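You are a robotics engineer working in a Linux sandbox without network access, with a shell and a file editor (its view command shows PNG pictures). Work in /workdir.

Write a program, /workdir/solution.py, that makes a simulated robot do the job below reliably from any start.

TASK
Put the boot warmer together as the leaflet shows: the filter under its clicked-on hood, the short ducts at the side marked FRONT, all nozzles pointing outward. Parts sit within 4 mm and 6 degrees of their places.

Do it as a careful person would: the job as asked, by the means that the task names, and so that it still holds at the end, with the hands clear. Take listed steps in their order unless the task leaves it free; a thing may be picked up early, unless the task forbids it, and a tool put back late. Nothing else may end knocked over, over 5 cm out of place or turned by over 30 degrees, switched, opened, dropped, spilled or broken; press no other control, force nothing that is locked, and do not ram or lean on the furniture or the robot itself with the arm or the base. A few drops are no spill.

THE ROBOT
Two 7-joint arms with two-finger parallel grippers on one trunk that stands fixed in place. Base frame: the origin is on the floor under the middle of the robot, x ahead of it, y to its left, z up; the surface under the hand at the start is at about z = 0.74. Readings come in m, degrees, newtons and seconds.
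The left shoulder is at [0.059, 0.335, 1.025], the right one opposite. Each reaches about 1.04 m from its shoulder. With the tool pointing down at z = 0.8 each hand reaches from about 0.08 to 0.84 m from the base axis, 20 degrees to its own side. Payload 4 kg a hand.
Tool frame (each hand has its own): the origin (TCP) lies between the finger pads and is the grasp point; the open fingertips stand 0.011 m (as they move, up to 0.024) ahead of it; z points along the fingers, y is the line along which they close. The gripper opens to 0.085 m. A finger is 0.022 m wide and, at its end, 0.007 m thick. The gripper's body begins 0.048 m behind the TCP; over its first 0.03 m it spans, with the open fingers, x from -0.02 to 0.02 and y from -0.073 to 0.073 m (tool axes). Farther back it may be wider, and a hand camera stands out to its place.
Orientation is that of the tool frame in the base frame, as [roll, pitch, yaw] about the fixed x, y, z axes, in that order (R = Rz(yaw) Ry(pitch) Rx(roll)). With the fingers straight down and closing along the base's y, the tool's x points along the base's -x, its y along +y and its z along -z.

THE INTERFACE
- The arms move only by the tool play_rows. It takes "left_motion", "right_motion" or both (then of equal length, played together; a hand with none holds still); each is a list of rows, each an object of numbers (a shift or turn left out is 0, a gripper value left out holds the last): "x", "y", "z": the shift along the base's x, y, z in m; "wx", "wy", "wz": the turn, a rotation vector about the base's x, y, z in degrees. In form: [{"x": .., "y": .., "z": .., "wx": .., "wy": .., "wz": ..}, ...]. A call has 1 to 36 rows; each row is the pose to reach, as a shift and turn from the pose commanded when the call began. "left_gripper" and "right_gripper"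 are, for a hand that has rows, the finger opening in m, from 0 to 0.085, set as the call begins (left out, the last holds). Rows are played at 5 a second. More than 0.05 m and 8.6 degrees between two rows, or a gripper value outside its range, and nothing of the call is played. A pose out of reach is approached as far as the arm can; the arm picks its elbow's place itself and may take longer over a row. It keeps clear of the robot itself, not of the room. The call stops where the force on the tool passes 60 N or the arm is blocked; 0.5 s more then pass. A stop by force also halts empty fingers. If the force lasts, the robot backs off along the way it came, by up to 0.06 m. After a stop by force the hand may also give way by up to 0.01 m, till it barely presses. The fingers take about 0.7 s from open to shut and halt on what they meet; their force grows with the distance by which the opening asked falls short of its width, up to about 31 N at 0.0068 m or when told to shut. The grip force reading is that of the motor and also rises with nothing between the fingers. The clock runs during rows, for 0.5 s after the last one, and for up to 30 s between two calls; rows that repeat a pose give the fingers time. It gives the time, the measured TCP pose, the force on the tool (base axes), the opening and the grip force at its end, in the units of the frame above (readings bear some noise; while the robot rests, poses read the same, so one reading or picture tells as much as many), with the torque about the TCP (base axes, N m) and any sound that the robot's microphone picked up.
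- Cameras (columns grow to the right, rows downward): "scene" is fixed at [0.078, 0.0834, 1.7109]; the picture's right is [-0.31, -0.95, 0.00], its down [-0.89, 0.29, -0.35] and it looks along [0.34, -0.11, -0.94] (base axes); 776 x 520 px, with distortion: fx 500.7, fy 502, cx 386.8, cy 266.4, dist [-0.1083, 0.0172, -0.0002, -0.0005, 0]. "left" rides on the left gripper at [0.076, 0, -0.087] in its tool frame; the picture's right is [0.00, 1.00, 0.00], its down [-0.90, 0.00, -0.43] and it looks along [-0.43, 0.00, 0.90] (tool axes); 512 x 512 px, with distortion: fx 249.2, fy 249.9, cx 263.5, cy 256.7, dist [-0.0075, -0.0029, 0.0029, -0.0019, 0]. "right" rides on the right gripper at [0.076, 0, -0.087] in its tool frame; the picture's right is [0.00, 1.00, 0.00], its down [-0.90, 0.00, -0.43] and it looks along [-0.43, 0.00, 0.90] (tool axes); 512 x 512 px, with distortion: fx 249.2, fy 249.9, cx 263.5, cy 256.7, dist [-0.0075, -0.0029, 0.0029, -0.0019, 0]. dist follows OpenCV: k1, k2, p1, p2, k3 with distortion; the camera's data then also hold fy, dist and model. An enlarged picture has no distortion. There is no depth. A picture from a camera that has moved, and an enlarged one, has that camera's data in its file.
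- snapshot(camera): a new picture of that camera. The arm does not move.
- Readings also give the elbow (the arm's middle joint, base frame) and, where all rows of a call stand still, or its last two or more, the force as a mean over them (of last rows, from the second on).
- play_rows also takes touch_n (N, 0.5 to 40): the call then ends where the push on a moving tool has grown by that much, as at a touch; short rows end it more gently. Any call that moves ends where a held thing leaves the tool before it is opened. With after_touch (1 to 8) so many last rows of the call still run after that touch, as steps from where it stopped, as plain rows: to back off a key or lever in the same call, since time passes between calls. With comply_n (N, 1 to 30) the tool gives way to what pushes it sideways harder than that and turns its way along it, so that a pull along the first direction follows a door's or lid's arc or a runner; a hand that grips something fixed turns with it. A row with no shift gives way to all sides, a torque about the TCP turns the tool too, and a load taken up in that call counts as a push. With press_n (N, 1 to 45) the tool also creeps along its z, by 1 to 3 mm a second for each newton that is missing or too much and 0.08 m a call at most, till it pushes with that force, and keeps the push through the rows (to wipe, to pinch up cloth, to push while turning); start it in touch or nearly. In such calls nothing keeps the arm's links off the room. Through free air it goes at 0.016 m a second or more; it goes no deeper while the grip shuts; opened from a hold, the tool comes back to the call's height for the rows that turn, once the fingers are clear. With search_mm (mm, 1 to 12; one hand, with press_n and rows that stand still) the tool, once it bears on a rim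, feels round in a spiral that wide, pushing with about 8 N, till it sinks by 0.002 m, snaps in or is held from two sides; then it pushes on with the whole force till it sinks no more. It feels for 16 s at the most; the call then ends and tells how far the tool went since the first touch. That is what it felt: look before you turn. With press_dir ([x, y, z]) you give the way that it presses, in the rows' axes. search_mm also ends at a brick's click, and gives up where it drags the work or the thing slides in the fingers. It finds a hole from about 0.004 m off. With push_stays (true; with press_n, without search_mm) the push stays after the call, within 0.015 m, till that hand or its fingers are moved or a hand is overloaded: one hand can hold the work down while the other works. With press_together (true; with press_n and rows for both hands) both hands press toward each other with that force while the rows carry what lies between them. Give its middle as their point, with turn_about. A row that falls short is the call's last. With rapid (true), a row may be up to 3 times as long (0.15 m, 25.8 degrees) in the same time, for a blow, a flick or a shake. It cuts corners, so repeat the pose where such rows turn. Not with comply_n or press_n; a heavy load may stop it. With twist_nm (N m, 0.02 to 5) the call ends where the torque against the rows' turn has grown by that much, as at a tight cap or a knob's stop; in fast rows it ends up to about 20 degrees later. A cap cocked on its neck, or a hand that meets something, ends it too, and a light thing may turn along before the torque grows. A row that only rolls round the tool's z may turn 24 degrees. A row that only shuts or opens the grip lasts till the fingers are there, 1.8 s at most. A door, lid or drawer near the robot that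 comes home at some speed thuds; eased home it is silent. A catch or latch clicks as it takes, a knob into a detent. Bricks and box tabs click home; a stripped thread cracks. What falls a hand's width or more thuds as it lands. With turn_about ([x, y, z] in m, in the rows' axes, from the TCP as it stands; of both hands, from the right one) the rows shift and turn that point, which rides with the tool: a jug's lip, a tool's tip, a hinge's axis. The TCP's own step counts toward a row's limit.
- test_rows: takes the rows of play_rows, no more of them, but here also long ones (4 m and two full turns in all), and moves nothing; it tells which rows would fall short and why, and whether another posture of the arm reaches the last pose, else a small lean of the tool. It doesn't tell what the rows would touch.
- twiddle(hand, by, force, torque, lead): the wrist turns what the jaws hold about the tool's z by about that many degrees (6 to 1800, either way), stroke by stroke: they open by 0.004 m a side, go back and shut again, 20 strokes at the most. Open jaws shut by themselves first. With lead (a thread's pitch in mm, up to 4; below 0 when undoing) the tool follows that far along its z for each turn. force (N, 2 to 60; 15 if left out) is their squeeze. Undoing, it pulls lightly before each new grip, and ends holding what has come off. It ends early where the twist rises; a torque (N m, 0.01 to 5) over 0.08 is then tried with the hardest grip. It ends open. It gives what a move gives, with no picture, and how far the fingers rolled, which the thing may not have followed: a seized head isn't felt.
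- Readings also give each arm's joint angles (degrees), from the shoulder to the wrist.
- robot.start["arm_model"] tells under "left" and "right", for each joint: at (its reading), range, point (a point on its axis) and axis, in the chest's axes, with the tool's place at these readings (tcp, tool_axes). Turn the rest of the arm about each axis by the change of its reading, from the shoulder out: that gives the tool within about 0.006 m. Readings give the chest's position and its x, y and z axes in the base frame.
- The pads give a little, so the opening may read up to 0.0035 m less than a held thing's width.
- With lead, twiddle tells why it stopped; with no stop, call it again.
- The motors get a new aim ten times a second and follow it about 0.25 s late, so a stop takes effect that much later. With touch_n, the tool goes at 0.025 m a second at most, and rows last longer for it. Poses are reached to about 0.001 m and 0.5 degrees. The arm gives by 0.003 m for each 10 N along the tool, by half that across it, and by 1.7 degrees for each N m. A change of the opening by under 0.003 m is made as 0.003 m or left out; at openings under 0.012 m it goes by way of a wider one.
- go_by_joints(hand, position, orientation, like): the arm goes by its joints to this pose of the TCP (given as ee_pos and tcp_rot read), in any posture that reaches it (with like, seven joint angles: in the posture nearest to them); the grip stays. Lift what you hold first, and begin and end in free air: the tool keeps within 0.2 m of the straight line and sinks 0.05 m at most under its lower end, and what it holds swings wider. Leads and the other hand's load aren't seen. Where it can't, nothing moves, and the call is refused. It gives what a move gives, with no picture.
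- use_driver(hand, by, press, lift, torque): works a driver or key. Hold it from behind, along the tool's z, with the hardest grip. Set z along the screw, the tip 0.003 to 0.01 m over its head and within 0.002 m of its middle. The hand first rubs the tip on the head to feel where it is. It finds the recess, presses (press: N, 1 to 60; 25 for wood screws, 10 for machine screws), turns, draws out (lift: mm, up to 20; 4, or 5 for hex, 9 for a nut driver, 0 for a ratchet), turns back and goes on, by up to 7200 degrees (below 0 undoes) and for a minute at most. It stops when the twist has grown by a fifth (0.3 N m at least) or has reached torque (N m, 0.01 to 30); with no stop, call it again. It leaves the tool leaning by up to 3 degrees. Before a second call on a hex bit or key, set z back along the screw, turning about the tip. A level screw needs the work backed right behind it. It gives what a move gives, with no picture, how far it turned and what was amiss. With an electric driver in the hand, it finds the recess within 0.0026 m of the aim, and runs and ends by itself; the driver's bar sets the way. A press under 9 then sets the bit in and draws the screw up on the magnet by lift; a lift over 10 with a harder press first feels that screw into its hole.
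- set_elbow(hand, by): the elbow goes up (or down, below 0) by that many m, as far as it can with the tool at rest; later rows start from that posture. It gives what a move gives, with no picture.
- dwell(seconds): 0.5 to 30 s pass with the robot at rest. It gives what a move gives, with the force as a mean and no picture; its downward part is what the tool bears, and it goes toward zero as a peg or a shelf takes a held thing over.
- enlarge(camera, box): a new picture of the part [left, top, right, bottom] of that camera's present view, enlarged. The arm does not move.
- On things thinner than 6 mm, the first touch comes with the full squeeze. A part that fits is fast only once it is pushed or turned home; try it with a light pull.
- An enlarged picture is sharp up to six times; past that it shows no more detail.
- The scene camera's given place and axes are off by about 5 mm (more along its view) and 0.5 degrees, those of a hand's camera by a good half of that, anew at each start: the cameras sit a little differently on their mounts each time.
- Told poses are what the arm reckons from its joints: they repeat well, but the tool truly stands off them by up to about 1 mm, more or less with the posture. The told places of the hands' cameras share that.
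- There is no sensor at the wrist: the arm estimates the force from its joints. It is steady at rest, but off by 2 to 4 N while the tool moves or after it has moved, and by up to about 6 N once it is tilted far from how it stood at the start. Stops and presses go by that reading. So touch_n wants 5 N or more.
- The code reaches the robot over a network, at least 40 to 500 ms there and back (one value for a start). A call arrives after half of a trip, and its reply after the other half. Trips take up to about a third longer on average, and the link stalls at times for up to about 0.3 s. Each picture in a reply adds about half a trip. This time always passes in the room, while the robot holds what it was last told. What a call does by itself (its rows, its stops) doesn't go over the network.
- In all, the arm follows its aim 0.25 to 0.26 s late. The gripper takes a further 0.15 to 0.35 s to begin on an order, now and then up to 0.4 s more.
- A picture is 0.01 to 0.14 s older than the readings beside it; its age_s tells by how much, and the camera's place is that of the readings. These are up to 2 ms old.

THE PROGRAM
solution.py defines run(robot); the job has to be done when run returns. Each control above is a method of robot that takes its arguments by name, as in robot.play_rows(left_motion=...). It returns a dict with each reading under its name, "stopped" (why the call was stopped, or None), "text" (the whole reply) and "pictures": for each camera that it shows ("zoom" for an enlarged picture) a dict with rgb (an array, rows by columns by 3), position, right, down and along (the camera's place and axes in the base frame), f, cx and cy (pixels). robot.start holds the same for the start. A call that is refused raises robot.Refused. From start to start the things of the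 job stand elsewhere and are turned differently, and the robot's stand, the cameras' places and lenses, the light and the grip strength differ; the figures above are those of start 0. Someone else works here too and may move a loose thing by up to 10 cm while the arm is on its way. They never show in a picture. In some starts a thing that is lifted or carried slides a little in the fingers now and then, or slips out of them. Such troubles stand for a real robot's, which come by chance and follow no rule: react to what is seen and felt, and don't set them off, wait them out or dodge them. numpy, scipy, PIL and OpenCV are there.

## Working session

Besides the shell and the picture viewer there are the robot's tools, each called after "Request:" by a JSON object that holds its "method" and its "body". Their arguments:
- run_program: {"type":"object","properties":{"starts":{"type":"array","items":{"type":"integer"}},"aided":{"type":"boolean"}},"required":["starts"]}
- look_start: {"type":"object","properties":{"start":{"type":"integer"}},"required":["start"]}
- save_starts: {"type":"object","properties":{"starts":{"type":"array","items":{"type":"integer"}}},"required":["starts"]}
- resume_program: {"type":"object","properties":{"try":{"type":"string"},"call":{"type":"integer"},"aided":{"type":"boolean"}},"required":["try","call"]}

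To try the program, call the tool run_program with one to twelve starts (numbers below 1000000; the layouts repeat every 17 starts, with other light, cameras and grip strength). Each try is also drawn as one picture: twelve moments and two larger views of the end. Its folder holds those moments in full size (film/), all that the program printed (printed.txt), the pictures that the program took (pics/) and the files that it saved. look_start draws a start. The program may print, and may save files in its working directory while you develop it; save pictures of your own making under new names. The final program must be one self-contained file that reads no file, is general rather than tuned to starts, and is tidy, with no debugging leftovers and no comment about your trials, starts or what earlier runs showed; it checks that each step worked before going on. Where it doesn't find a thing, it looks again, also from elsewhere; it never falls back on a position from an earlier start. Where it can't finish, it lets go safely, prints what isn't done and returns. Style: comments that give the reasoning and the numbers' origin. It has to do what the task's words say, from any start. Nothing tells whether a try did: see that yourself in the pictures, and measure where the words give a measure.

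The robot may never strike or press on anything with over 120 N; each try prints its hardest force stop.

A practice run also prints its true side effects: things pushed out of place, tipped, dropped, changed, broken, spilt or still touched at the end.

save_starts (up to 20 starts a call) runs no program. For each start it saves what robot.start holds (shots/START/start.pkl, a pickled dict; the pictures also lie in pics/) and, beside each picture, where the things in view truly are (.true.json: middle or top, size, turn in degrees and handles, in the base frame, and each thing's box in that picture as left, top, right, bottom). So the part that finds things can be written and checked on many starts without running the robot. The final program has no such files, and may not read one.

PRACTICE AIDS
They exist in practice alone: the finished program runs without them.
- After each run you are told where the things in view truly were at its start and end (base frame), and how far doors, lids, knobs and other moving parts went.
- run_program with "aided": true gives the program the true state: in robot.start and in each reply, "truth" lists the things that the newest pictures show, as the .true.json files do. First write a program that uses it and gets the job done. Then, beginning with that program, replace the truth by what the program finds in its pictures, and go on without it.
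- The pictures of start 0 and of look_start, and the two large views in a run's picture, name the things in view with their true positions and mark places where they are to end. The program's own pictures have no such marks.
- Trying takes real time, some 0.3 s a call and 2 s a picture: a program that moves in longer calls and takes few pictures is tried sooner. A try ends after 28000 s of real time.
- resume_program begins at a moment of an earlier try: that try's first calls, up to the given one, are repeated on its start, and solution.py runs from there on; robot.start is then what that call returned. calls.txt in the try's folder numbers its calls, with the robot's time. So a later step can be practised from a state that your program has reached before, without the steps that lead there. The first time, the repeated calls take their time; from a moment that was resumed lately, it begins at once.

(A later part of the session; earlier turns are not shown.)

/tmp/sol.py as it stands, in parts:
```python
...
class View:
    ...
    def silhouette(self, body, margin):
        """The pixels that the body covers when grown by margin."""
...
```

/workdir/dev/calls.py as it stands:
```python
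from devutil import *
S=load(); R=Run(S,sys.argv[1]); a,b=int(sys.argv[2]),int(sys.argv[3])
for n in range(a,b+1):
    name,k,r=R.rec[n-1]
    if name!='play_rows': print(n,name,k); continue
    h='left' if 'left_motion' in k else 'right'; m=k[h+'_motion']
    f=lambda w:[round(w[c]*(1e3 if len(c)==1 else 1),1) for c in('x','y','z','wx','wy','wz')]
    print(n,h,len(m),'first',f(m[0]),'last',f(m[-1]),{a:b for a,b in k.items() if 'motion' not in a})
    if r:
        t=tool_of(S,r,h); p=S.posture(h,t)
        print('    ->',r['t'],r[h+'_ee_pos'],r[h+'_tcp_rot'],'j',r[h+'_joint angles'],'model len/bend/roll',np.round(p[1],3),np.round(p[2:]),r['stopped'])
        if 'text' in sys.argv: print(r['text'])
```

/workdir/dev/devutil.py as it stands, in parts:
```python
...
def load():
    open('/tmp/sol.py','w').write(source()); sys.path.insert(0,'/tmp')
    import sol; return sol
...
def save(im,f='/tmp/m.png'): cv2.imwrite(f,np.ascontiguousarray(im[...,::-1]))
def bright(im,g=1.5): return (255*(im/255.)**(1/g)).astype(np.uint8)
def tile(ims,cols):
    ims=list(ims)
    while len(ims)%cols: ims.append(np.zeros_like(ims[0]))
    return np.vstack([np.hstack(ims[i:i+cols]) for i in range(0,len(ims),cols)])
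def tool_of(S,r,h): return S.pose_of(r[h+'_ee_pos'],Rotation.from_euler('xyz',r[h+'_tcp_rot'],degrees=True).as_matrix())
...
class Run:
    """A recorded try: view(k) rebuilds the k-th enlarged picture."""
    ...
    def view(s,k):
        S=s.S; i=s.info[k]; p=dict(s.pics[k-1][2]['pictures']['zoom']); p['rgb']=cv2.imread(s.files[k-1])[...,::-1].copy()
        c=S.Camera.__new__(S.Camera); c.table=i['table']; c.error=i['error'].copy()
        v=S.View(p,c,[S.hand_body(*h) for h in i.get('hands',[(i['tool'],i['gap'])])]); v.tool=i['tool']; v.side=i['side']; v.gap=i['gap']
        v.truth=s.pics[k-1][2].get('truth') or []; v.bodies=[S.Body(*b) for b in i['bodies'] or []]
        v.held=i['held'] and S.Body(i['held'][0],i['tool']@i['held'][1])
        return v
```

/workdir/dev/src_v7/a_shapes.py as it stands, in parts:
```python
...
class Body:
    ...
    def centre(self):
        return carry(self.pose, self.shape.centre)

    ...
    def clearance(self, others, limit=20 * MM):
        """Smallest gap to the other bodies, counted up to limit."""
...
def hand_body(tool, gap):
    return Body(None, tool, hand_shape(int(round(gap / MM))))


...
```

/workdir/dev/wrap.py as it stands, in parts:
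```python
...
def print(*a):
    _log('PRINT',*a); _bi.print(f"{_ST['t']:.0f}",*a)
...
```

```bash
cd /workdir/dev && cat devutil.py | cut -c1-220; cat > /tmp/a.py <<'EOF'
import pickle
rec=pickle.load(open('/workdir/runs/021_start76/rec.pkl','rb'))['rec']
last=None
for n,(name,k,q) in enumerate(rec[:500],1):
    for t in (q or {}).get('truth') or []:
        if 'charcoal' in t['name']:
            s=(t['centre'],t['yaw'],t['tilt'])
            if s!=last: print(n,s)
            last=s
EOF
python3 /tmp/a.py | head -20
```

```text
import pickle,glob,numpy as np,cv2,sys,importlib,types,os
from scipy.spatial.transform import Rotation
def source():
    return '\n\n'.join(open(f).read().rstrip('\n')+'\n' for f in sorted(glob.glob('/workdir/dev/src/*.py')))
def load():
    open('/tmp/sol.py','w').write(source()); sys.path.insert(0,'/tmp')
    import sol; return sol
KIND={'boot warmer base':'base','long air duct':'long duct','short air duct':'short duct','orange nozzle':'nozzle','charcoal filter':'filter','filter hood':'hood'}
def truth_bodies(S,truth):
    out=[]
    for t in truth:
        if t['name'] in KIND:
            k=KIND[t['name']]; R=S.turn(S.Z,t['yaw']); c=np.array(t['centre'])
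            b=S.Body(k,S.pose_of(c-R@(S.SHAPES[k].centre if k!='base' else [0,0,.028]),R)); b.tilt=t['tilt']; b.true_centre=c; out.append(b)
    return out
def survey_data(n):
    d=pickle.load(open(glob.glob(f'/workdir/runs/00[89]_start{n}/survey.pkl')[0],'rb'))
    T={}
    for e in d:
        for t in e['truth'] or []: T[(t['name'],tuple(t['centre']))]=t
    return d,list(T.values())
STARTS=[102,103,105,106,107,108,109,110,111,113,116,117]
def save(im,f='/tmp/m.png'): cv2.imwrite(f,np.ascontiguousarray(im[...,::-1]))
def bright(im,g=1.5): return (255*(im/255.)**(1/g)).astype(np.uint8)
def tile(ims,cols):
    ims=list(ims)
    while len(ims)%cols: ims.append(np.zeros_like(ims[0]))
    return np.vstack([np.hstack(ims[i:i+cols]) for i in range(0,len(ims),cols)])
def tool_of(S,r,h): return S.pose_of(r[h+'_ee_pos'],Rotation.from_euler('xyz',r[h+'_tcp_rot'],degrees=True).as_matrix())
def views_of(S,n):
    d,T=survey_data(n); cams={}
    for h in('left','right'):
        cams[h]=S.Camera(pickle.load(open(f'/workdir/shots/{n%17}/start.pkl','rb'))['pictures'][h] if 0 else [e for e in d if e['cam']==h][0]['pic'])
    V={'survey':[],'cal':[]}
    for e in d:
        if e['cam']!='scene':
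            h=e['cam']; v=S.View(e['pic'],cams[h],[S.hand_body(tool_of(S,e['r'],h),e['r'][h+'_finger_gap'])]); v.hand=h; V[e['tag']].append(v)
    return V['survey'],V['cal'],cams,truth_bodies(S,T)
PAL=np.array([(120,100,60),(0,110,0),(255,255,255),(90,90,255),(0,255,255),(255,128,0),(0,0,0)],np.uint8)
def overlay(S,v,bodies,others=(),span=1.5,by_colour=False,g=1.5,k=1):
    im=bright(v.rgb,g)
    if k>1: im=cv2.resize(im,None,fx=k,fy=k,interpolation=cv2.INTER_CUBIC)
    for b in bodies:
        p,r,m,_=v.match(b,[o for o in list(bodies)+list(others) if o is not b],span*1e-3,by_colour)
        if not len(p): continue
        uv,_=v.project(p); n=S.unit(r@v.pose[:3,:2])
        for a,c in zip(uv,uv+n*m[:,None]):
            a=(a+.5)*k-.5; c=(c+.5)*k-.5
            ok=np.isfinite(c).all()
            if ok: cv2.line(im,tuple((a*16).astype(int).tolist()),tuple((c*16).astype(int).tolist()),(255,255,0),1,cv2.LINE_AA,4)
            cv2.circle(im,tuple((a*16).astype(int).tolist()),14,(0,255,0) if ok else (255,0,255),-1,cv2.LINE_AA,4)
    return im
class Run:
    """A recorded try: view(k) rebuilds the k-th enlarged picture."""
    def __init__(s,S,name):
        s.S=S; s.dir=f'/workdir/runs/{name}'; d=pickle.load(open(s.dir+'/rec.pkl','rb')); s.rec=d['rec']; s.info=d['views']; s.start=d['start']
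        s.files=sorted(glob.glob(s.dir+'/pics/*_zoom.png'),key=lambda f:int(os.path.basename(f).split('_')[0])); s.pics=[r for r in s.rec if r[0]=='enlarge' and r[2]]
    def view(s,k):
        S=s.S; i=s.info[k]; p=dict(s.pics[k-1][2]['pictures']['zoom']); p['rgb']=cv2.imread(s.files[k-1])[...,::-1].copy()
        c=S.Camera.__new__(S.Camera); c.table=i['table']; c.error=i['error'].copy()
        v=S.View(p,c,[S.hand_body(*h) for h in i.get('hands',[(i['tool'],i['gap'])])]); v.tool=i['tool']; v.side=i['side']; v.gap=i['gap']
        v.truth=s.pics[k-1][2].get('truth') or []; v.bodies=[S.Body(*b) for b in i['bodies'] or []]
        v.held=i['held'] and S.Body(i['held'][0],i['tool']@i['held'][1])
        return v
1 ([0.329, -0.08, 0.765], -67.0, 0)
61 ([0.329, -0.08, 0.765], -67.0, 1)
62 ([0.329, -0.08, 0.796], -67.0, 1)
64 ([0.495, -0.108, 0.849], -92.0, 1)
65 ([0.511, -0.108, 0.853], -92.0, 23)
66 ([0.524, -0.133, 0.803], -112.0, 90)
114 ([0.524, -0.133, 0.803], -111.0, 90)
226 ([0.524, -0.133, 0.803], -115.0, 90)
227 ([0.524, -0.133, 0.803], -123.0, 90)
234 ([0.525, -0.133, 0.803], -117.0, 90)
235 ([0.526, -0.132, 0.803], -136.0, 90)
236 ([0.525, -0.133, 0.803], -134.0, 90)
243 ([0.525, -0.133, 0.803], -87.0, 90)
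244 ([0.522, -0.133, 0.803], -77.0, 90)
245 ([0.52, -0.135, 0.803], -111.0, 90)
252 ([0.52, -0.135, 0.803], -94.0, 90)
253 ([0.525, -0.137, 0.803], -99.0, 90)
254 ([0.525, -0.137, 0.803], -81.0, 90)
342 ([0.525, -0.137, 0.803], -57.0, 90)
343 ([0.525, -0.137, 0.803], -63.0, 90)
```

```bash
cd /workdir/dev && cat > t54.py <<'EOF'
import re,glob,numpy as np,collections
D=collections.defaultdict(list)
for f in sorted(glob.glob('/workdir/runs/01[89]_*/log.txt')+glob.glob('/workdir/runs/02*_*/log.txt')):
    for l in open(f):
        m=re.search(r'seated (\[.*?\]) (\[.*?\])',l)
        if m and 'SCENE' in l:
            se=eval(m.group(1)); s=eval(m.group(2))
            for p,v in enumerate(s):
                key=['filter','hood','long','long','short','short','noz','noz','noz','noz'][p]
                cov={0:1,2:6,3:7,4:8,5:9}.get(p) in se
                D[key,cov].append((v,f[14:25]))
for k,v in D.items():
    pos=sorted(x for x in v if x[0]>0); neg=sorted(x for x in v if x[0]<=0)
    print(k,len(pos),'lowest',[(a,b[-2:]) for a,b in pos[:8]],'median',np.median([a for a,b in pos]) if pos else None,'| neg',[(a,b[-2:]) for a,b in neg[:4]])
EOF
python3 t54.py
```

```text
('filter', False) 12 lowest [(0.58, '76'), (0.64, '76'), (0.67, '76'), (0.71, '78'), (0.75, '81'), (0.78, '75'), (0.78, '77'), (0.78, '82')] median 0.78 | neg [(-0.49, '76'), (-0.29, '68'), (-0.27, '47'), (-0.26, '43')]
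('hood', False) 115 lowest [(0.74, '46'), (0.76, '46'), (0.76, '62'), (0.76, '73'), (0.79, '48'), (0.79, '59'), (0.79, '64'), (0.79, '68')] median 0.84 | neg [(-0.22, '76'), (-0.21, '76'), (-0.19, '76'), (-0.18, '76')]
('long', False) 65 lowest [(0.55, '46'), (0.67, '76'), (0.67, '81'), (0.68, '76'), (0.68, '76'), (0.68, '76'), (0.68, '76'), (0.69, '76')] median 0.76 | neg [(-0.5, '46'), (-0.18, '51'), (-0.17, '49'), (-0.17, '51')]
('short', False) 63 lowest [(0.69, '46'), (0.7, '81'), (0.71, '78'), (0.71, '78'), (0.71, '81'), (0.72, '78'), (0.72, '78'), (0.72, '78')] median 0.76 | neg [(-0.36, '77'), (-0.24, '75'), (-0.21, '76'), (-0.21, '76')]
('noz', False) 200 lowest [(0.77, '78'), (0.78, '78'), (0.78, '78'), (0.78, '78'), (0.79, '60'), (0.79, '78'), (0.79, '78'), (0.79, '78')] median 0.86 | neg [(-0.23, '61'), (-0.23, '78'), (-0.21, '76'), (-0.2, '76')]
('filter', True) 0 lowest [] median None | neg [(-0.0, '43'), (-0.0, '44'), (-0.0, '45'), (-0.0, '46')]
('long', True) 117 lowest [(0.7, '46'), (0.71, '46'), (0.71, '46'), (0.71, '73'), (0.72, '59'), (0.72, '64'), (0.72, '74'), (0.73, '47')] median 0.79 | neg []
('short', True) 83 lowest [(0.63, '46'), (0.64, '46'), (0.64, '59'), (0.66, '46'), (0.67, '59'), (0.67, '62'), (0.67, '63'), (0.68, '62')] median 0.75 | neg []
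```

```bash
cd /workdir/dev && grep -n "PRINT\|CHAOS" ../runs/021_start78/log.txt | tail -22 | cut -c1-150; n=$(grep -n "met something over" ../runs/021_start78/log.txt | head -1 | cut -d: -f1); sed -n "$((n-14)),$((n+8))p" ../runs/021_start78/log.txt | cut -c1-330
```

```text
52:[ 808.2 c288 p77] PRINT Looking again: dropped on purpose.
78:[1075.7 c403 p103] CHAOS drop long duct [533.2, -142.5, 931.5]
79:[1075.7 c403 p103] PRINT Looking again: dropped on purpose.
129:[1511.6 c600 p147] CHAOS drop short duct [471.5, -155.7, 913.5]
130:[1511.6 c600 p147] PRINT Looking again: dropped on purpose.
150:[1747.7 c701 p172] PRINT Looking again: the short duct is not as it was thought to be.
176:[2017.2 c816 p198] CHAOS drop nozzle [418.3, -114.2, 943.2]
177:[2017.2 c816 p198] PRINT Looking again: dropped on purpose.
184:[2140.8 c865 p209] CHAOS drop nozzle [435.9, 72.3, 935.6]
185:[2140.8 c865 p209] PRINT Looking again: dropped on purpose.
230:[2657.6 c1078 p261] PRINT Looking again: the nozzle met something over the table.
255:[3067.3 c1228 p301] PRINT Looking again: no nozzle is to be seen.
262:[3309.3 c1305 p325] PRINT Looking again: no nozzle is to be seen.
269:[3547.4 c1377 p349] PRINT Looking again: no nozzle is to be seen.
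275:[3718.6 c1425 p365] PRINT Looking again: no nozzle is to be seen.
281:[3891.2 c1473 p381] PRINT Looking again: no nozzle is to be seen.
287:[4060.2 c1521 p397] PRINT Looking again: no nozzle is to be seen.
293:[4231.2 c1569 p413] PRINT Looking again: no nozzle is to be seen.
299:[4403.4 c1617 p429] PRINT Looking again: no nozzle is to be seen.
305:[4573.9 c1665 p445] PRINT Looking again: no nozzle is to be seen.
311:[4747.2 c1713 p461] PRINT Looking again: no nozzle is to be seen.
312:[4747.2 c1713 p461] PRINT Not done: nozzle, the last check
[2565.2 c1032 p249]   feel -0.3 F [-0.2, 0.1, -1.8]
[2571.0 c1036 p249]   gap 32.4
[2572.9 c1038 p250]   lift False [0.13, 0.16, 0.16, 0.45, 0.81, 0.82, 0.86]
[2581.5 c1042 p252]   refit base [0.4, -0.4, 0.0] 0.1 [0.94, 0.92, 0.82] vs truth [-0.3, -0.8, 2.0] yaw 0.0 lean 0.0/0
[2581.5 c1043 p253]   held [0.1, -0.1, -0.1] turn [0.2, -0.5, 0.1] n 20 0.93 0.81 0.85 vs truth [0.0, -0.8, -0.3] yaw -0.2 lean 0.5/1
[2591.5 c1047 p253]   feel 6.4 F [0.5, 1.4, -0.9]
[2594.9 c1051 p255]   seated? nozzle 0.78 ([0.5, -0.4, -0.2], 0.5) vs truth [0.4, -1.3, -0.2] yaw -0.4 lean 0.0/0
[2594.9 c1051 p255] PLAN place 8 nozzle DETOUR right w 45.0 tilt 1 0 from [419.0, -276.0, 755.0] lean 89 to [300.0, 12.0, 756.0] lean 90 real 2535
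[2627.4 c1061 p257]   refit nozzle [-0.1, -0.5, -0.7] 1.6 [0.91, 0.89, 0.9] vs truth [0.3, -1.3, -1.2] yaw -28.4 lean 90.1/90
[2633.7 c1064 p257]   feel -1.0 F [-0.6, 1.3, -0.2]
[2639.7 c1068 p257]   gap 44.8
[2641.6 c1070 p258]   lift False [0.1, 0.12, 0.12, 0.11, 0.12, 0.62, 0.79]
[2646.7 c1074 p261]   held [0.2, 0.3, -0.8] turn [-0.1, -1.5, 0.2] n 110 0.87 0.86 0.68 vs truth [-1.0, -1.6, -0.7] yaw -76.7 lean 88.7/90
[2657.6 c1078 p261]   feel 24.6 F [-0.9, 0.1, -0.1]
[2657.6 c1078 p261] PRINT Looking again: the nozzle met something over the table.
[2687.0 c1087 p262]   feel 33.5 F [-1.0, 0.5, 0.4]
[2761.7 c1117 p270] SCENE 6 views; base [467.4, -13.9, 770.0] -100.9 seated [0, 1, 2, 3, 4, 5, 6, 7] [-0.0, 0.84, 0.78, 0.78, 0.74, 0.71, 0.83, 0.82, -0.06, -0.08] loose no[302,12,756]92/0.79
[2814.0 c1131 p274]   swing right [ 71. -12.  56. 101.  18.  79. 132.] [-106.   10. -122.  100.   16.   78.  132.]
[2830.5 c1134 p275]   swing right [  67.  -20.   22.  110.   10.   94. -146.] [-116.   19. -159.  109.    9.   93. -145.]
[2892.2 c1154 p281]   swing left [ 79. -12.  58. 101.  18.  80. 127.] [ -97.   10. -118.   99.   17.   79.  127.]
[2908.5 c1157 p282]   swing left [  70.  -18.   21.  108.    9.   93. -149.] [-106.   17. -156.  108.    9.   93. -151.]
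[2929.6 c1165 p286] SCENE 14 views; base [467.4, -14.2, 770.0] -100.9 seated [0, 1, 2, 3, 4, 5, 6, 7] [-0.0, 0.82, 0.78, 0.81, 0.74, 0.74, 0.8, 0.86, -0.09, -0.07] loose no[302,12,756]92/0.79
[2929.6 c1165 p286] PLAN place 8 nozzle DETOUR right w 45.0 tilt 51 -33 from [302.0, 12.0, 756.0] lean 92 to [284.0, -116.0, 784.0] lean 0 real 2785
```

```bash
cd /workdir/dev && python3 calls.py 021_start78 1075 1089 | cut -c1-230; cat > /tmp/a.py <<'EOF'
from devutil import *
S=load(); R=Run(S,'021_start78')
for n in (1078,1087): print(R.rec[n-1][2]['text'][:900]); print()
ims=[cv2.resize(bright(R.view(k).rgb),(512,512)) for k in (259,261,262)]
save(tile(ims,3))
EOF
PYTHONPATH=.:$PYTHONPATH python3 /tmp/a.py
```

```text
1075 right 3 first [-1.2, 0.6, -0.6, -0.1, -1.3, 0.2] last [-1.2, 0.6, -0.6, -0.1, -1.3, 0.2] {}
    -> 2653.0 [0.3188, 0.0014, 0.7958] [-179.9, -1.4, 0.6] j [42.8, 36.4, -13.9, 111.1, 16.9, 33.5, -67.6] model len/bend/roll 0.428 [[ 36.  38. -24. 111.  27.  36. -78.]] None
1076 right 3 first [0.5, -0.2, -0.3, -0.0, -0.1, -0.4] last [0.5, -0.2, -0.3, -0.0, -0.1, -0.4] {}
    -> 2654.3 [0.3188, 0.0013, 0.7956] [-179.9, -1.4, 0.1] j [43.0, 36.4, -13.7, 111.1, 16.7, 33.5, -67.9] model len/bend/roll 0.427 [[ 36.  38. -24. 111.  27.  36. -78.]] None
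1077 right 3 first [0.5, -0.1, -0.1, -0.0, -0.1, 0.1] last [0.5, -0.1, -0.1, -0.0, -0.1, 0.1] {}
    -> 2655.7 [0.3195, 0.0006, 0.7945] [179.9, -1.8, 0.1] j [43.6, 36.5, -13.1, 111.2, 17.2, 33.3, -68.5] model len/bend/roll 0.427 [[ 36.  38. -24. 111.  28.  36. -79.]] None
1078 right 11 first [-0.0, 0.1, -3.0, 0.0, 0.0, 0.0] last [-0.2, 0.6, -33.0, 0.2, 0.3, 0.1] {'touch_n': 8}
    -> 2657.6 [0.32, 0.0017, 0.7861] [179.9, -1.8, 0.1] j [44.1, 37.5, -12.6, 111.4, 17.5, 32.0, -68.8] model len/bend/roll 0.426 [[ 37.  39. -24. 111.  29.  35. -80.]] stopped in row 5 (right hand): the force on the tool changed 
1079 go_by_joints {'hand': 'left', 'position': [0.4, 0.6, 1.11], 'like': [-62.62941196117369, 18.738593584929102, -36.501081516706684, 75.48883916171843, 11.017435135779348, 89.27168441166741, 27.466134010255082], 'orientation': [
1080 left 3 first [0.0, -0.3, -0.7, 0.1, 0.1, 0.0] last [0.0, -0.3, -0.7, 0.1, 0.1, 0.0] {}
    -> 2663.5 [0.4, 0.6005, 1.1095] [179.9, -0.2, 0.0] j [-61.3, 19.7, -33.7, 74.3, 10.6, 89.1, 28.9] model len/bend/roll 0.584 [[-63.  19. -37.  76.  11.  89.  28.]] None
1081 right 12 first [0.0, 0.0, 34.0, 0.0, 0.0, 0.0] last [-0.8, -0.5, 237.4, 0.2, 0.3, 0.1] {}
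    -> 2666.7 [0.319, 0.0009, 1.0239] [-179.9, -1.4, 0.1] j [38.5, 17.2, -18.8, 91.3, 7.0, 71.6, -58.5] model len/bend/roll 0.521 [[ 25.  20. -38.  91.  14.  73. -66.]] None
1082 enlarge {'camera': 'right', 'box': [0, 0, 512, 512]}
1083 right 20 first [0.0, 0.0, -3.0, 0.0, 0.0, 0.0] last [0.0, 0.0, -59.6, 0.0, 0.0, 0.0] {'touch_n': 8}
    -> 2671.7 [0.3187, 0.0007, 0.9641] [-179.9, -1.4, 0.1] j [39.1, 20.4, -18.2, 98.7, 8.4, 61.3, -60.1] model len/bend/roll 0.487 [[ 28.  23. -35.  98.  16.  63. -68.]] None
1084 right 20 first [0.3, 0.2, -2.8, 0.0, 0.0, 0.0] last [0.3, 0.2, -59.5, 0.0, 0.0, 0.0] {'touch_n': 8}
    -> 2676.4 [0.3194, 0.0008, 0.9044] [-179.9, -1.4, 0.1] j [40.3, 25.0, -16.9, 104.3, 10.5, 51.2, -62.1] model len/bend/roll 0.46 [[ 31.  27. -31. 104.  19.  53. -70.]] None
1085 right 20 first [-0.4, 0.1, -2.8, 0.0, 0.0, 0.0] last [-0.4, 0.1, -59.4, 0.0, 0.0, 0.0] {'touch_n': 8}
    -> 2681.1 [0.3186, 0.0008, 0.8446] [-179.9, -1.4, 0.1] j [42.2, 30.7, -14.7, 108.8, 13.1, 41.2, -64.6] model len/bend/roll 0.439 [[ 34.  33. -27. 108.  23.  44. -74.]] None
1086 right 20 first [0.4, 0.1, -2.6, 0.0, 0.0, 0.0] last [0.4, 0.1, -59.3, 0.0, 0.0, 0.0] {'touch_n': 8}
    -> 2685.8 [0.3193, 0.0013, 0.786] [180.0, -1.5, 0.1] j [44.6, 37.4, -11.5, 111.4, 15.6, 31.9, -66.9] model len/bend/roll 0.426 [[ 37.  39. -24. 111.  29.  35. -79.]] None
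1087 right 11 first [-0.3, -0.4, -3.6, 0.1, 0.1, 0.0] last [-0.3, -0.4, -33.5, 0.1, 0.1, 0.0] {'touch_n': 8}
    -> 2687.0 [0.3191, 0.0013, 0.786] [180.0, -1.4, 0.1] j [43.5, 37.5, -13.0, 111.4, 17.2, 32.1, -68.3] model len/bend/roll 0.426 [[ 37.  39. -24. 111.  29.  35. -79.]] stopped in row 3 (right hand): the force on the tool changed
1088 right 1 first [0.0, 0.0, 0.0, 0.0, 0.0, 0.0] last [0.0, 0.0, 0.0, 0.0, 0.0, 0.0] {'right_gripper': 0.0563}
    -> 2688.3 [0.3187, 0.0004, 0.786] [-179.7, -1.0, 0.1] j [42.8, 37.6, -13.5, 111.4, 16.8, 32.1, -67.7] model len/bend/roll 0.425 [[ 36.  39. -24. 111.  28.  35. -78.]] None
1089 right 7 first [-0.2, -0.1, 14.0, 0.0, 0.0, 0.0] last [-1.2, -0.4, 70.0, 0.0, 0.0, 0.0] {}
    -> 2690.4 [0.3175, 0.0002, 0.8562] [-179.6, -1.1, 0.2] j [40.5, 29.6, -16.7, 108.3, 13.0, 43.0, -64.4] model len/bend/roll 0.441 [[ 33.  31. -28. 108.  21.  45. -73.]] None
t: 2657.6
left_ee_pos: [0.3001, 0.372, 1.09]
left_tcp_rot: [-179.3, 55.1, 90.8]
left_contact_force: [-0.6, 1.8, -1.6]
left_ft_torque: [-0.23, 0.09, 0.24]
left_finger_gap: 0.0443
left_finger_force: 0.1
left_joint angles: [-79.3, 19.4, -36.9, 104.9, -27.9, 98.3, -44.6]
left_elbow: [0.0789, 0.4651, 1.4231]
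right_ee_pos: [0.32, 0.0017, 0.7861]
right_tcp_rot: [179.9, -1.8, 0.1]
right_contact_force: [-0.9, 0.1, -0.1]
right_ft_torque: [0.03, -0.07, -0.14]
right_finger_gap: 0.0443
right_finger_force: 40.7
right_joint angles: [44.1, 37.5, -12.6, 111.4, 17.5, 32.0, -68.8]
right_elbow: [0.2471, -0.157, 1.3592]
right joints allow a turn about the tool's z of: [180.0, -290.0]
chest position: [-0.0002, -0.0, 1.0247]
chest axes: [[1.0, 0.0, 0.0], [0.0, 1.0, 0.0], [0.0, 0.0, 1.0]]
stopped in row 5 (right hand): the force on the tool changed by as much as was asked; the commanded pose now lies on the row

t: 2687.0
left_ee_pos: [0.3999, 0.6004, 1.1095]
left_tcp_rot: [179.9, -0.2, 0.0]
left_contact_force: [-1.8, 1.4, -2.0]
left_ft_torque: [-0.12, -0.37, 0.05]
left_finger_gap: 0.0443
left_finger_force: 0.1
left_joint angles: [-61.3, 19.7, -33.7, 74.3, 10.6, 89.1, 28.9]
left_elbow: [0.1209, 0.4539, 1.4219]
right_ee_pos: [0.3191, 0.0013, 0.786]
right_tcp_rot: [180.0, -1.4, 0.1]
right_contact_force: [-1.0, 0.5, 0.4]
right_ft_torque: [0.03, -0.05, -0.02]
right_finger_gap: 0.0443
right_finger_force: 40.5
right_joint angles: [43.5, 37.5, -13.0, 111.4, 17.2, 32.1, -68.3]
right_elbow: [0.249, -0.1582, 1.3592]
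right joints allow a turn about the tool's z of: [180.0, -290.0]
chest position: [-0.0002, -0.0, 1.0247]
chest axes: [[1.0, 0.0, 0.0], [0.0, 1.0, 0.0], [0.0, 0.0, 1.0]]
stopped in row 3 (right hand): the force on the tool changed by as much as was asked; the commanded pose now lies on the row'
```

View /tmp/m.png

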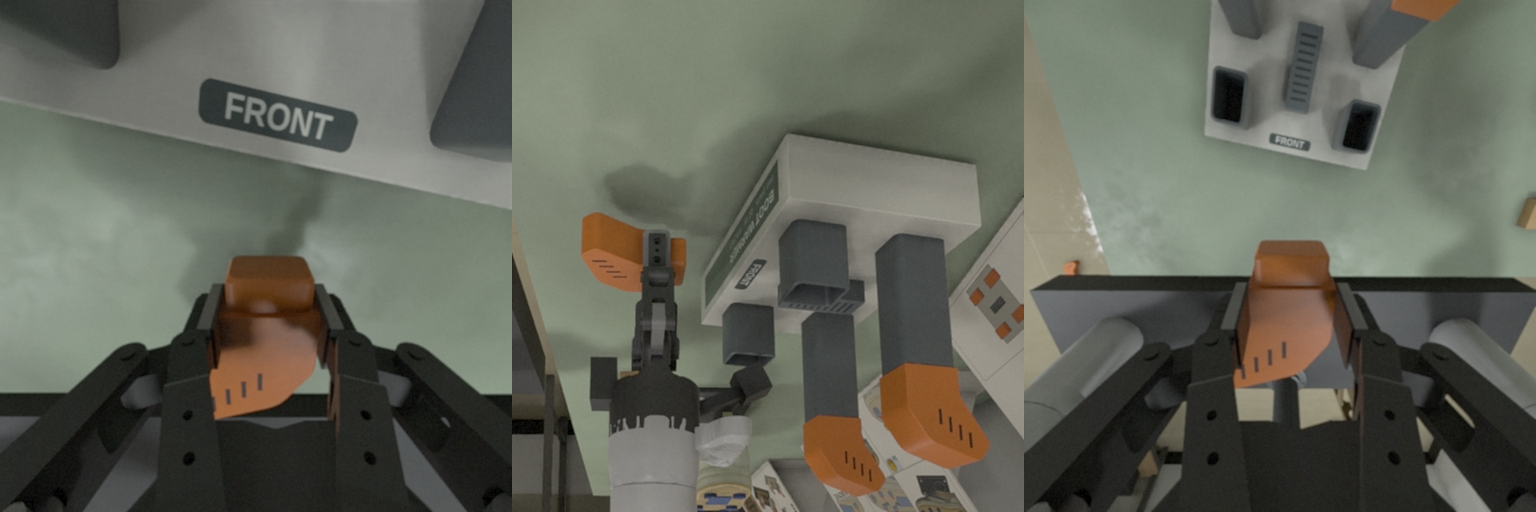

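```bash
cd /workdir/dev && grep -n "def hand_shape\|def hand_body" -A26 src/a_shapes.py | head -70; cat > /tmp/a.py <<'EOF'
from devutil import *
S=load(); R=Run(S,'021_start78')
for n in (1074,1077,1078,1081,1086,1087,1088):
    print(n,[(t['name'][:6],t['centre'],t['yaw'],t['tilt']) for t in R.rec[n-1][2].get('truth') or [] if t['centre'][0]<.48 and abs(t['centre'][1])<.15])
t=tool_of(S,R.rec[1077][2],'right'); v=R.view(261)
h=S.hand_body(t,.0443)
for b in v.bodies: print(b.kind,b.centre.round(3),round(h.clearance([b])*1e3,1))
im=bright(v.rgb); print(im.shape)
h=S.hand_body(*R.info[261]['hands'][1]); k=2
im=cv2.resize(im,None,fx=k,fy=k,interpolation=cv2.INTER_CUBIC)
s=v.silhouette(h,0).astype(np.uint8); s=cv2.resize(s,None,fx=k,fy=k)
c,_=cv2.findContours(s,cv2.RETR_LIST,cv2.CHAIN_APPROX_NONE); cv2.drawContours(im,c,-1,(255,255,0),1)
save(im[::-1,::-1])
EOF
PYTHONPATH=.:$PYTHONPATH python3 /tmp/a.py
```

```text
233:def hand_shape(gap_mm):
234-    """The hand in its tool frame, from the data sheet and from pictures of one hand by the other."""
235-    inner, tip = gap_mm / 2, finger_reach(gap_mm * MM) / MM
236-    solids = [box((-20, 20), (-43, 43), (-96, -46)),              # palm
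237-              prism(rounded(42, 42, 24), -310, -96),              # wrist
238-              box((-55, -32), (-16, 16), (-121, -80)),            # plug
239-              box((62, 98), (-13, 13), (-135, -79)),              # camera
240-              box((30, 75), (-46, 46), (-163, -135))]             # its mount
241-    for s in (1, -1):
242-        finger = [(0, 0), (7, 0), (14, -9), (14, -37.5), (0, -37.5)]
243-        links = [(inner, tip - 37.5), (inner + 16, tip - 37.5), (inner + 30, tip - 47),
244-                 (73, -65), (73, -95), (8, -95), (8, -55)]
245-        solids.append([(x, s * (inner + y), tip + z) for x in (-11, 11) for y, z in finger])
246-        solids.append([(x, s * y, z) for x in (-20, 20) for y, z in links])
247-    return Shape(solids, spacing=5)
248-
249-
250:def hand_body(tool, gap):
251-    return Body(None, tool, hand_shape(int(round(gap / MM))))
252-
253-
254-def pads_body(tool, gap):
255-    """The two finger pads alone, as exactly as a camera sees them: plates with rounded corners."""
256-    inner, tip = gap / MM / 2, finger_reach(gap) / MM
257-    profile = [(x, tip - 20 + z) for x, z in rounded(11, 20, 5) if z > 0] + [(-11, tip - 37.5), (11, tip - 37.5)]
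258-    return Body(None, tool, Shape([[(x, s * y, z) for x, z in profile for y in (inner, inner + 6.7)] for s in (1, -1)]))
1074 [('boot w', [0.468, -0.013, 0.768], -101.0, 0), ('orange', [0.302, 0.013, 0.786], 72.0, 90), ('short ', [0.414, -0.068, 0.813], -101.0, 0), ('short ', [0.438, 0.058, 0.813], -101.0, 0), ('charco', [0.467, -0.013, 0.787], -101.0, 180), ('filter', [0.468, -0.013, 0.807], -100.0, 0)]
1077 [('boot w', [0.468, -0.013, 0.768], -101.0, 0), ('orange', [0.301, 0.013, 0.784], 4.0, 92), ('short ', [0.414, -0.068, 0.813], -101.0, 0), ('short ', [0.438, 0.058, 0.813], -101.0, 0), ('charco', [0.467, -0.013, 0.787], -101.0, 180), ('filter', [0.468, -0.013, 0.807], -100.0, 0)]
1078 [('boot w', [0.468, -0.013, 0.768], -101.0, 0), ('orange', [0.303, 0.014, 0.756], -160.0, 90), ('short ', [0.414, -0.068, 0.813], -101.0, 0), ('short ', [0.438, 0.058, 0.813], -101.0, 0), ('charco', [0.467, -0.013, 0.787], -101.0, 180), ('filter', [0.468, -0.013, 0.807], -100.0, 0)]
1081 [('boot w', [0.468, -0.013, 0.768], -101.0, 0), ('orange', [0.301, 0.013, 0.994], 151.0, 90), ('short ', [0.414, -0.068, 0.813], -101.0, 0), ('short ', [0.438, 0.058, 0.813], -101.0, 0), ('charco', [0.467, -0.013, 0.787], -101.0, 180), ('filter', [0.468, -0.013, 0.807], -100.0, 0)]
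1086 [('boot w', [0.468, -0.013, 0.768], -101.0, 0), ('orange', [0.302, 0.013, 0.757], 162.0, 90), ('short ', [0.414, -0.068, 0.813], -101.0, 0), ('short ', [0.438, 0.058, 0.813], -101.0, 0), ('charco', [0.467, -0.013, 0.787], -101.0, 180), ('filter', [0.468, -0.013, 0.807], -100.0, 0)]
1087 [('boot w', [0.468, -0.013, 0.768], -101.0, 0), ('orange', [0.302, 0.013, 0.757], 158.0, 90), ('short ', [0.414, -0.068, 0.813], -101.0, 0), ('short ', [0.438, 0.058, 0.813], -101.0, 0), ('charco', [0.467, -0.013, 0.787], -101.0, 180), ('filter', [0.468, -0.013, 0.807], -100.0, 0)]
1088 [('boot w', [0.468, -0.013, 0.768], -101.0, 0), ('orange', [0.301, 0.013, 0.756], -90.0, 90), ('short ', [0.414, -0.068, 0.813], -101.0, 0), ('short ', [0.438, 0.058, 0.813], -101.0, 0), ('charco', [0.467, -0.013, 0.787], -101.0, 180), ('filter', [0.468, -0.013, 0.807], -100.0, 0)]
base [ 0.468 -0.014  0.77 ] 20.0
filter [ 0.468 -0.014  0.787] 20.0
hood [ 0.468 -0.014  0.806] 20.0
long duct [ 0.497 -0.084  0.84 ] 20.0
long duct [0.521 0.041 0.84 ] 20.0
short duct [ 0.414 -0.069  0.813] 20.0
short duct [0.439 0.057 0.813] 20.0
nozzle [ 0.508 -0.087  0.929] 20.0
nozzle [0.532 0.039 0.929] 20.0
(512, 512, 3)
```

View /tmp/m.png

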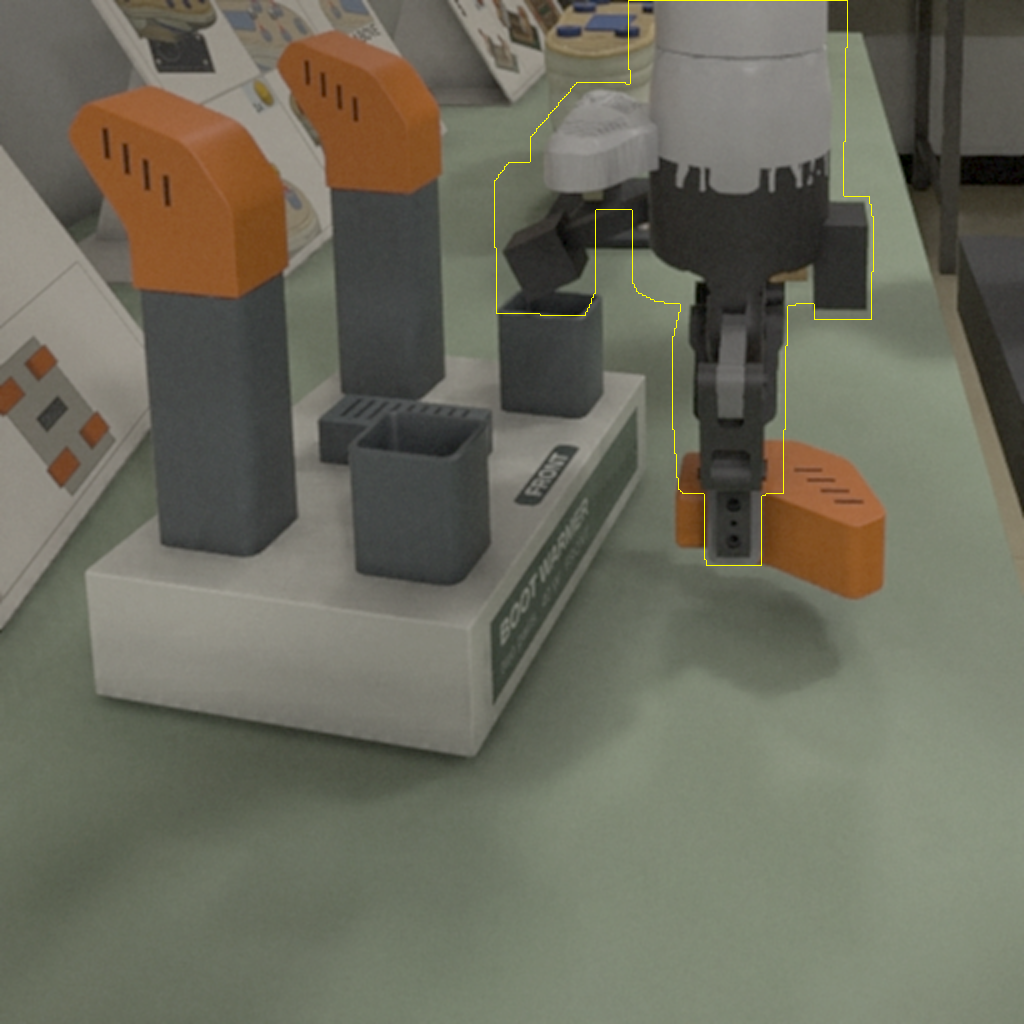

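```bash
cd /workdir/runs && ls | wc -l; grep -H "slipped out" */log.txt | cut -c1-140; echo; grep -h "PRINT" 01[5-9]_*/log.txt 020_*/log.txt | sed 's/.*PRINT//' | sort | uniq -c | sort -rn | head -30; sed -n 330,450p ../dev/src/c_scene.py
```

```text
95
012_start20/log.txt:[ 155.3 c90 p30] PRINT Looking again: the hood slipped out of the fingers.
012_start20/log.txt:[ 426.4 c244 p71] PRINT Looking again: the short duct slipped out of the fingers.
012_start20/log.txt:[ 925.9 c495 p131] PRINT Looking again: the nozzle slipped out of the fingers.
013_start21/log.txt:[ 416.2 c134 p36] PRINT Looking again: the filter slipped out of the fingers.
017_start37/log.txt:[ 180.0 c94 p29] PRINT Looking again: the hood slipped out of the fingers.
018_start46/log.txt:[1594.2 c640 p172] PRINT Looking again: the nozzle slipped out of the fingers.
019_start59/log.txt:[ 727.0 c406 p100] PRINT Looking again: the nozzle slipped out of the fingers.
019_start61/log.txt:[ 542.9 c297 p77] PRINT Looking again: the nozzle slipped out of the fingers.
020_start72/log.txt:[ 245.0 c128 p39] PRINT Looking again: the long duct slipped out of the fingers.
021_start77/log.txt:[1010.5 c470 p118] PRINT Looking again: the short duct slipped out of the fingers.
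021_start78/log.txt:[ 419.1 c148 p43] PRINT Looking again: the filter slipped out of the fingers.
021_start80/log.txt:[1785.1 c748 p187] PRINT Looking again: the nozzle slipped out of the fingers.
021_start80/log.txt:[2122.6 c901 p223] PRINT Looking again: the nozzle slipped out of the fingers.
021_start81/log.txt:[1143.6 c515 p128] PRINT Looking again: the short duct slipped out of the fingers.
021_start81/log.txt:[1256.7 c561 p139] PRINT Looking again: the short duct slipped out of the fingers.
021_start82/log.txt:[ 137.3 c63 p23] PRINT Looking again: the filter slipped out of the fingers.

     40  The boot warmer is put together.
     17  Looking again: dropped on purpose.
     10  Looking again: the right hand did not get through: out of reach.
      6  Looking again: something seems to have been moved.
      4  Looking again: the base is not as it was thought to be.
      3  Looking again: the nozzle slipped out of the fingers.
      2  Looking again: the left hand cannot take up its pose.
      2  Looking again: the hood is not as it was thought to be.
      2  Looking again: the hood does not sit in its place.
      2  Looking again: cannot see how the nozzle sits in the fingers.
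      1  Not done: the last check
      1  Looking again: the short duct does not sit in its place.
      1  Looking again: the long duct slipped out of the fingers.
      1  Looking again: the long duct is not as it was thought to be.
      1  Looking again: the long duct does not sit in its place.
      1  Looking again: the hood slipped out of the fingers.
      1  Looking again: the filter is not as it was thought to be.
      1  Looking again: cannot see how the long duct sits in the fingers.
      1  Looking again: cannot see how the hood sits in the fingers.

def aligned(view, base, others):
    """A view from afar, moved so that the base is where it is known to be. Its arm's error comes to 6 mm there."""
    shifts = itertools.product((0, 4 * MM, -4 * MM), repeat=2)
    guesses = [base.at(shifted(base.pose, view.pose[:3, :2] @ shift)) for shift in shifts]
    fits = [fit(guess, [view], others, (3, 3, 3, 0.3, 0.3, 0.5), [(3, False)] + FINE)[0] for guess in guesses]
    seen = max(fits, key=lambda fitted: agreement(fitted, [view], others)[0])
    view.told = base.pose @ inverse(seen.pose) @ view.told
    return view


def right_way_up(part, view, others):
    """From afar a duct looks much the same turned over, and the hood also on its side; a close view tells."""
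    if COLOUR[part.kind] != GREY:
        return part
    middle, ways = pose_of(part.shape.centre), [part]
    for rotation in [turn(X, 180)] + [turn(Y, 90), turn(Y, -90)] * (part.kind == "hood"):
        way = part.at(part.pose @ middle @ pose_of(rotation=rotation) @ inverse(middle))
        way = way.at(shifted(way.pose, (part.corners[:, 2].min() - way.corners[:, 2].min()) * Z))
        ways.append(fit(way, [view], others, slack_of(way), [(3, True), (2.5, False)] + FINE)[0])
    # The scores waver by some 0.05, so a doubt goes to the earlier finding and to a part that stands upright.
    scores = [agreement(way, [view], others)[0] + 0.03 * (way is part) + 0.07 * (lean_of(way) < 1) for way in ways]
    return ways[np.argmax(scores)]


# Of all that stands on the table, only the leaflets (265 mm) are higher than the next kit's post.
TALLEST, LEAFLET = 165 * MM, 265 * MM


def largest_patch(mask, counted=True):
    patches = ndimage.label(mask)[0]
    return patches == 1 + np.bincount((patches * counted).ravel(), minlength=2)[1:].argmax()


def foreign_heights(suspect, table, base):
    """How high other things (the leaflets, the next kit) may stand, given the cells that they may fill; else 0."""
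    # The table is convex. What is under 24 mm wide is deep shade between the parts.
    ground = ndimage.binary_erosion(GRID.covered(GRID.points[table]), iterations=3)
    ground &= ndimage.binary_opening(suspect[0], np.ones((6, 6)))
    # Room that has a thing behind it in every view is never seen to be free, so the heights are capped.
    heights = np.minimum(np.cumprod(suspect, axis=0).sum(0) * LAYER, TALLEST)
    leaflet = largest_patch(ground, np.linalg.norm(GRID.points - base.centre[:2], axis=-1) < 0.3)
    if leaflet.sum() * GRID.step ** 2 > 0.02:
        # It leans back at 60 degrees from its foot, the side of its outline that faces the base.
        sides = ConvexHull(GRID.points[leaflet]).equations
        foot = sides[(sides @ [*base.centre[:2], 1]).argmax()]
        heights[leaflet] = np.minimum(10 * MM - 1.8 * (GRID.points[leaflet] @ foot[:2] + foot[2]), LEAFLET)
    return GRID.spread(np.where(ground, TABLE_Z + heights, 0), 12 * MM)


class Scene:
    """What stands where: the base, the seated parts by place, the loose ones, and whatever else may be there."""

    def __init__(self, views, far_views, base, before):
        self.base = base
        self.seated = find_seated(views, base, list(before.seated) if before else [])
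        self.loose = find_parts(views, [base, *self.seated.values()])
        self.tried = before.tried if before else []  # tool poses of the picks since a part was last seated
        # What any view sees through each cell, as bits.
        table, known, other = np.uint8([1, 2, 4])
        through = np.zeros((LAYERS, *GRID.size), np.uint8)
        for view in views + far_views:
            bare = cv2.morphologyEx((view.labels == TABLE).astype(np.uint8), cv2.MORPH_OPEN, np.ones((3, 3))) > 0
            bodies = np.any([view.silhouette(body, 3 * MM) for body in self.bodies()], axis=0)
            sights = np.select([view.labels == UNSEEN, bare, bodies], [np.uint8(0), table, known], other)
            for layer in range(LAYERS):
                through[layer] |= view.onto_plane(sights, GRID, TABLE_Z + (layer + 0.5) * LAYER)
        suspect = (through & table == 0) & (through != known)
        # The floor has greenish patches too, but the table is the largest.
        green = ndimage.binary_opening(~suspect[0], iterations=2)
        self.table = ndimage.binary_closing(largest_patch(green), iterations=2)
        self.foreign = foreign_heights(suspect, self.table, base)

    def bodies(self, but=None):
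        return [body for body in (self.base, *self.seated.values(), *self.loose) if body is not but]

    def skyline(self):
        """For each cell, the height of the table or of whatever stands within 16 mm of it."""
        tops = [GRID.covered(body.corners) * body.corners[:, 2].max() for body in self.bodies()]
        return GRID.spread(np.max([*tops, self.foreign], axis=0).clip(TABLE_Z), 16 * MM)

    def move_base(self, base):
        shift = base.pose @ inverse(self.base.pose)
        self.base = base
        self.seated = {place: body.at(shift @ body.pose) for place, body in self.seated.items()}

    def free_spots(self):
        """Up to six middles of bare table, well within reach and as far as may be from everything."""
        bare = self.table & (self.foreign == 0)
        for body in self.bodies():
            bare &= ~GRID.covered(body.corners)
        room = ndimage.distance_transform_edt(bare) * GRID.step
        merit = np.minimum(room, 0.09) - 0.15 * np.linalg.norm(GRID.points - [0.42, self.base.centre[1]], axis=-1)
        merit[room < 0.04] = -np.inf
        spots = []
        while len(spots) < 6 and np.isfinite(merit.max()):
            spots.append(GRID.points[np.unravel_index(merit.argmax(), GRID.size)])
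            merit[np.linalg.norm(GRID.points - spots[-1], axis=-1) < 0.06] = -np.inf
        return spots

    def misses_a_part(self, view, held):
        """Whether the view shows mostly table where it should show a loose part."""
        tallies = [view.tally(part, self.bodies(but=part) + held)[0] for part in self.loose]
        return any(on.sum() > 800 and on[TABLE] > 0.6 * on.sum() for on in tallies)

    def stray_area(self, view, held):
        """Area (mm2) of the largest patch of a part's colour where the view should show bare table."""
        stray = np.isin(view.labels, (GREY, TEAL, ORANGE))
        for body in self.bodies() + held:
            stray &= ~view.silhouette(body, 5 * MM)
        rows, columns = np.nonzero(stray)
        rays = np.c_[(np.c_[columns, rows] - view.middle) / view.focal, np.ones(len(rows))] @ view.pose[:3, :3].T
        eye, fall = view.pose[:3, 3], np.minimum(rays[:, 2], -0.01)
        for height in np.arange(TABLE_Z, eye[2], 2 * LAYER):
            hidden = self.foreign > height if height > TABLE_Z else ~ndimage.binary_erosion(self.table, iterations=2)
            stray[rows, columns] &= ~hidden[GRID.cell(eye + rays * ((height - eye[2]) / fall)[:, None])]
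        # No part is under 14 mm wide, so thinner strips, as along the table's edge, don't count.
        pixel = (eye[2] - TABLE_Z) / view.focal / MM
        disc = cv2.getStructuringElement(cv2.MORPH_ELLIPSE, (int(12 / pixel) | 1,) * 2)
        stray = cv2.morphologyEx(stray.astype(np.uint8), cv2.MORPH_OPEN, disc)
        return cv2.connectedComponentsWithStats(stray)[2][1:, cv2.CC_STAT_AREA].max(initial=0) * pixel ** 2
```

```bash
cd /workdir/dev && sed -n 1,40p src/a_shapes.py | cut -c1-140; grep -n "def clearance" -A14 src/a_shapes.py; sed -n 120,170p wrap.py | cut -c1-260
```

```text
"""Put the boot warmer together as its leaflet shows.

The hand cameras survey the table, and models of the base and the ten parts are
fitted to the pictures. The places are then filled in the leaflet's order. Every
pick and every insertion is preceded by a close look and followed by a check;
whatever fails a check leads to a new survey, and the work goes on from what is
really there. Lengths are in metres unless marked MM, angles in degrees, and a
pose is a 4 x 4 matrix in the robot's base frame.
"""
import collections
import contextlib
import functools
import heapq
import itertools

import cv2
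import numpy as np
from scipy import ndimage
from scipy.spatial import ConvexHull
from scipy.spatial.transform import Rotation

MM = 0.001
TABLE_Z = 0.74
X, Y, Z = np.eye(3)
SIDE = {"left": 1, "right": -1}


class Trouble(Exception):
    """A step did not go as expected, so the table has to be looked over again."""


# ---------------------------------------------------------------- geometry

def pose_of(position=(0, 0, 0), rotation=np.eye(3)):
    pose = np.eye(4)
    pose[:3, :3], pose[:3, 3] = rotation, position
    return pose


def turn(axis, degrees):
171:    def clearance(self, others, limit=20 * MM):
172-        """Smallest gap to the other bodies, counted up to limit."""
173-        for other in others:
174-            for a, b in ((self, other), (other, self)):
175-                points = carry(inverse(b.pose) @ a.pose, np.vstack([a.shape.points, a.shape.centre]))
176-                low, high = b.shape.corners.min(0) - limit, b.shape.corners.max(0) + limit
177-                points = points[((points > low) & (points < high)).all(1)]
178-                if len(points):
179-                    limit = min(limit, b.shape.distance(points).min())
180-                if limit < 0:
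181-                    return limit
182-        return limit
183-
184-
185-# ---------------------------------------------------------------- the things
        if place==1 and left.get('soft'):
            mode=left['soft']; left['soft']=0; arm.press_till_click=lambda f:_log('CHAOS no press')
            if mode==2:
                off=pose_of([0.0012*rng.choice([-1,1]),0.0012*rng.choice([-1,1]),0],turn(Z,rng.choice([-1,1])*rng.uniform(.5,1.5))); j.seat_goal=lambda p,l:(lambda g:g.at(g.pose@off))(sg(j,p,l)); _log('CHAOS off',_r(off[:3,3]))
            try: return ins(j,arm,place,goal)
            finally:
                del arm.press_till_click
                if mode==2: del j.seat_goal
        return ins(j,arm,place,goal)
    def fl(j,place):
        if place>left.get('last',99): raise KeyError('enough')
        return fill(j,place)
    if left.get('soft'): left['soft']=int(rng.integers(1,3)) if left['soft']==3 else left['soft']
    Job.insert=insert; Job.fill=fl
    Arm.travel=travel; Job.pick=pk
def run(robot):
    if _CHAOS: _chaos(robot)
    try:
        j=Job(_Robot(robot)); _ST['job']=j; j.assemble()
    except KeyError as e:
        _log(_tb.format_exc()[-100:])
    except Exception:
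        _log(_tb.format_exc()); _bi.print(_tb.format_exc()[-600:])
    finally:
        _log('END real',round(_tm.time()-_T0))
        _pk.dump(dict(rec=_REC,views=_ST.get('views'),start={k:v for k,v in robot.start.items() if k!='pictures'}),open('rec.pkl','wb'))
```

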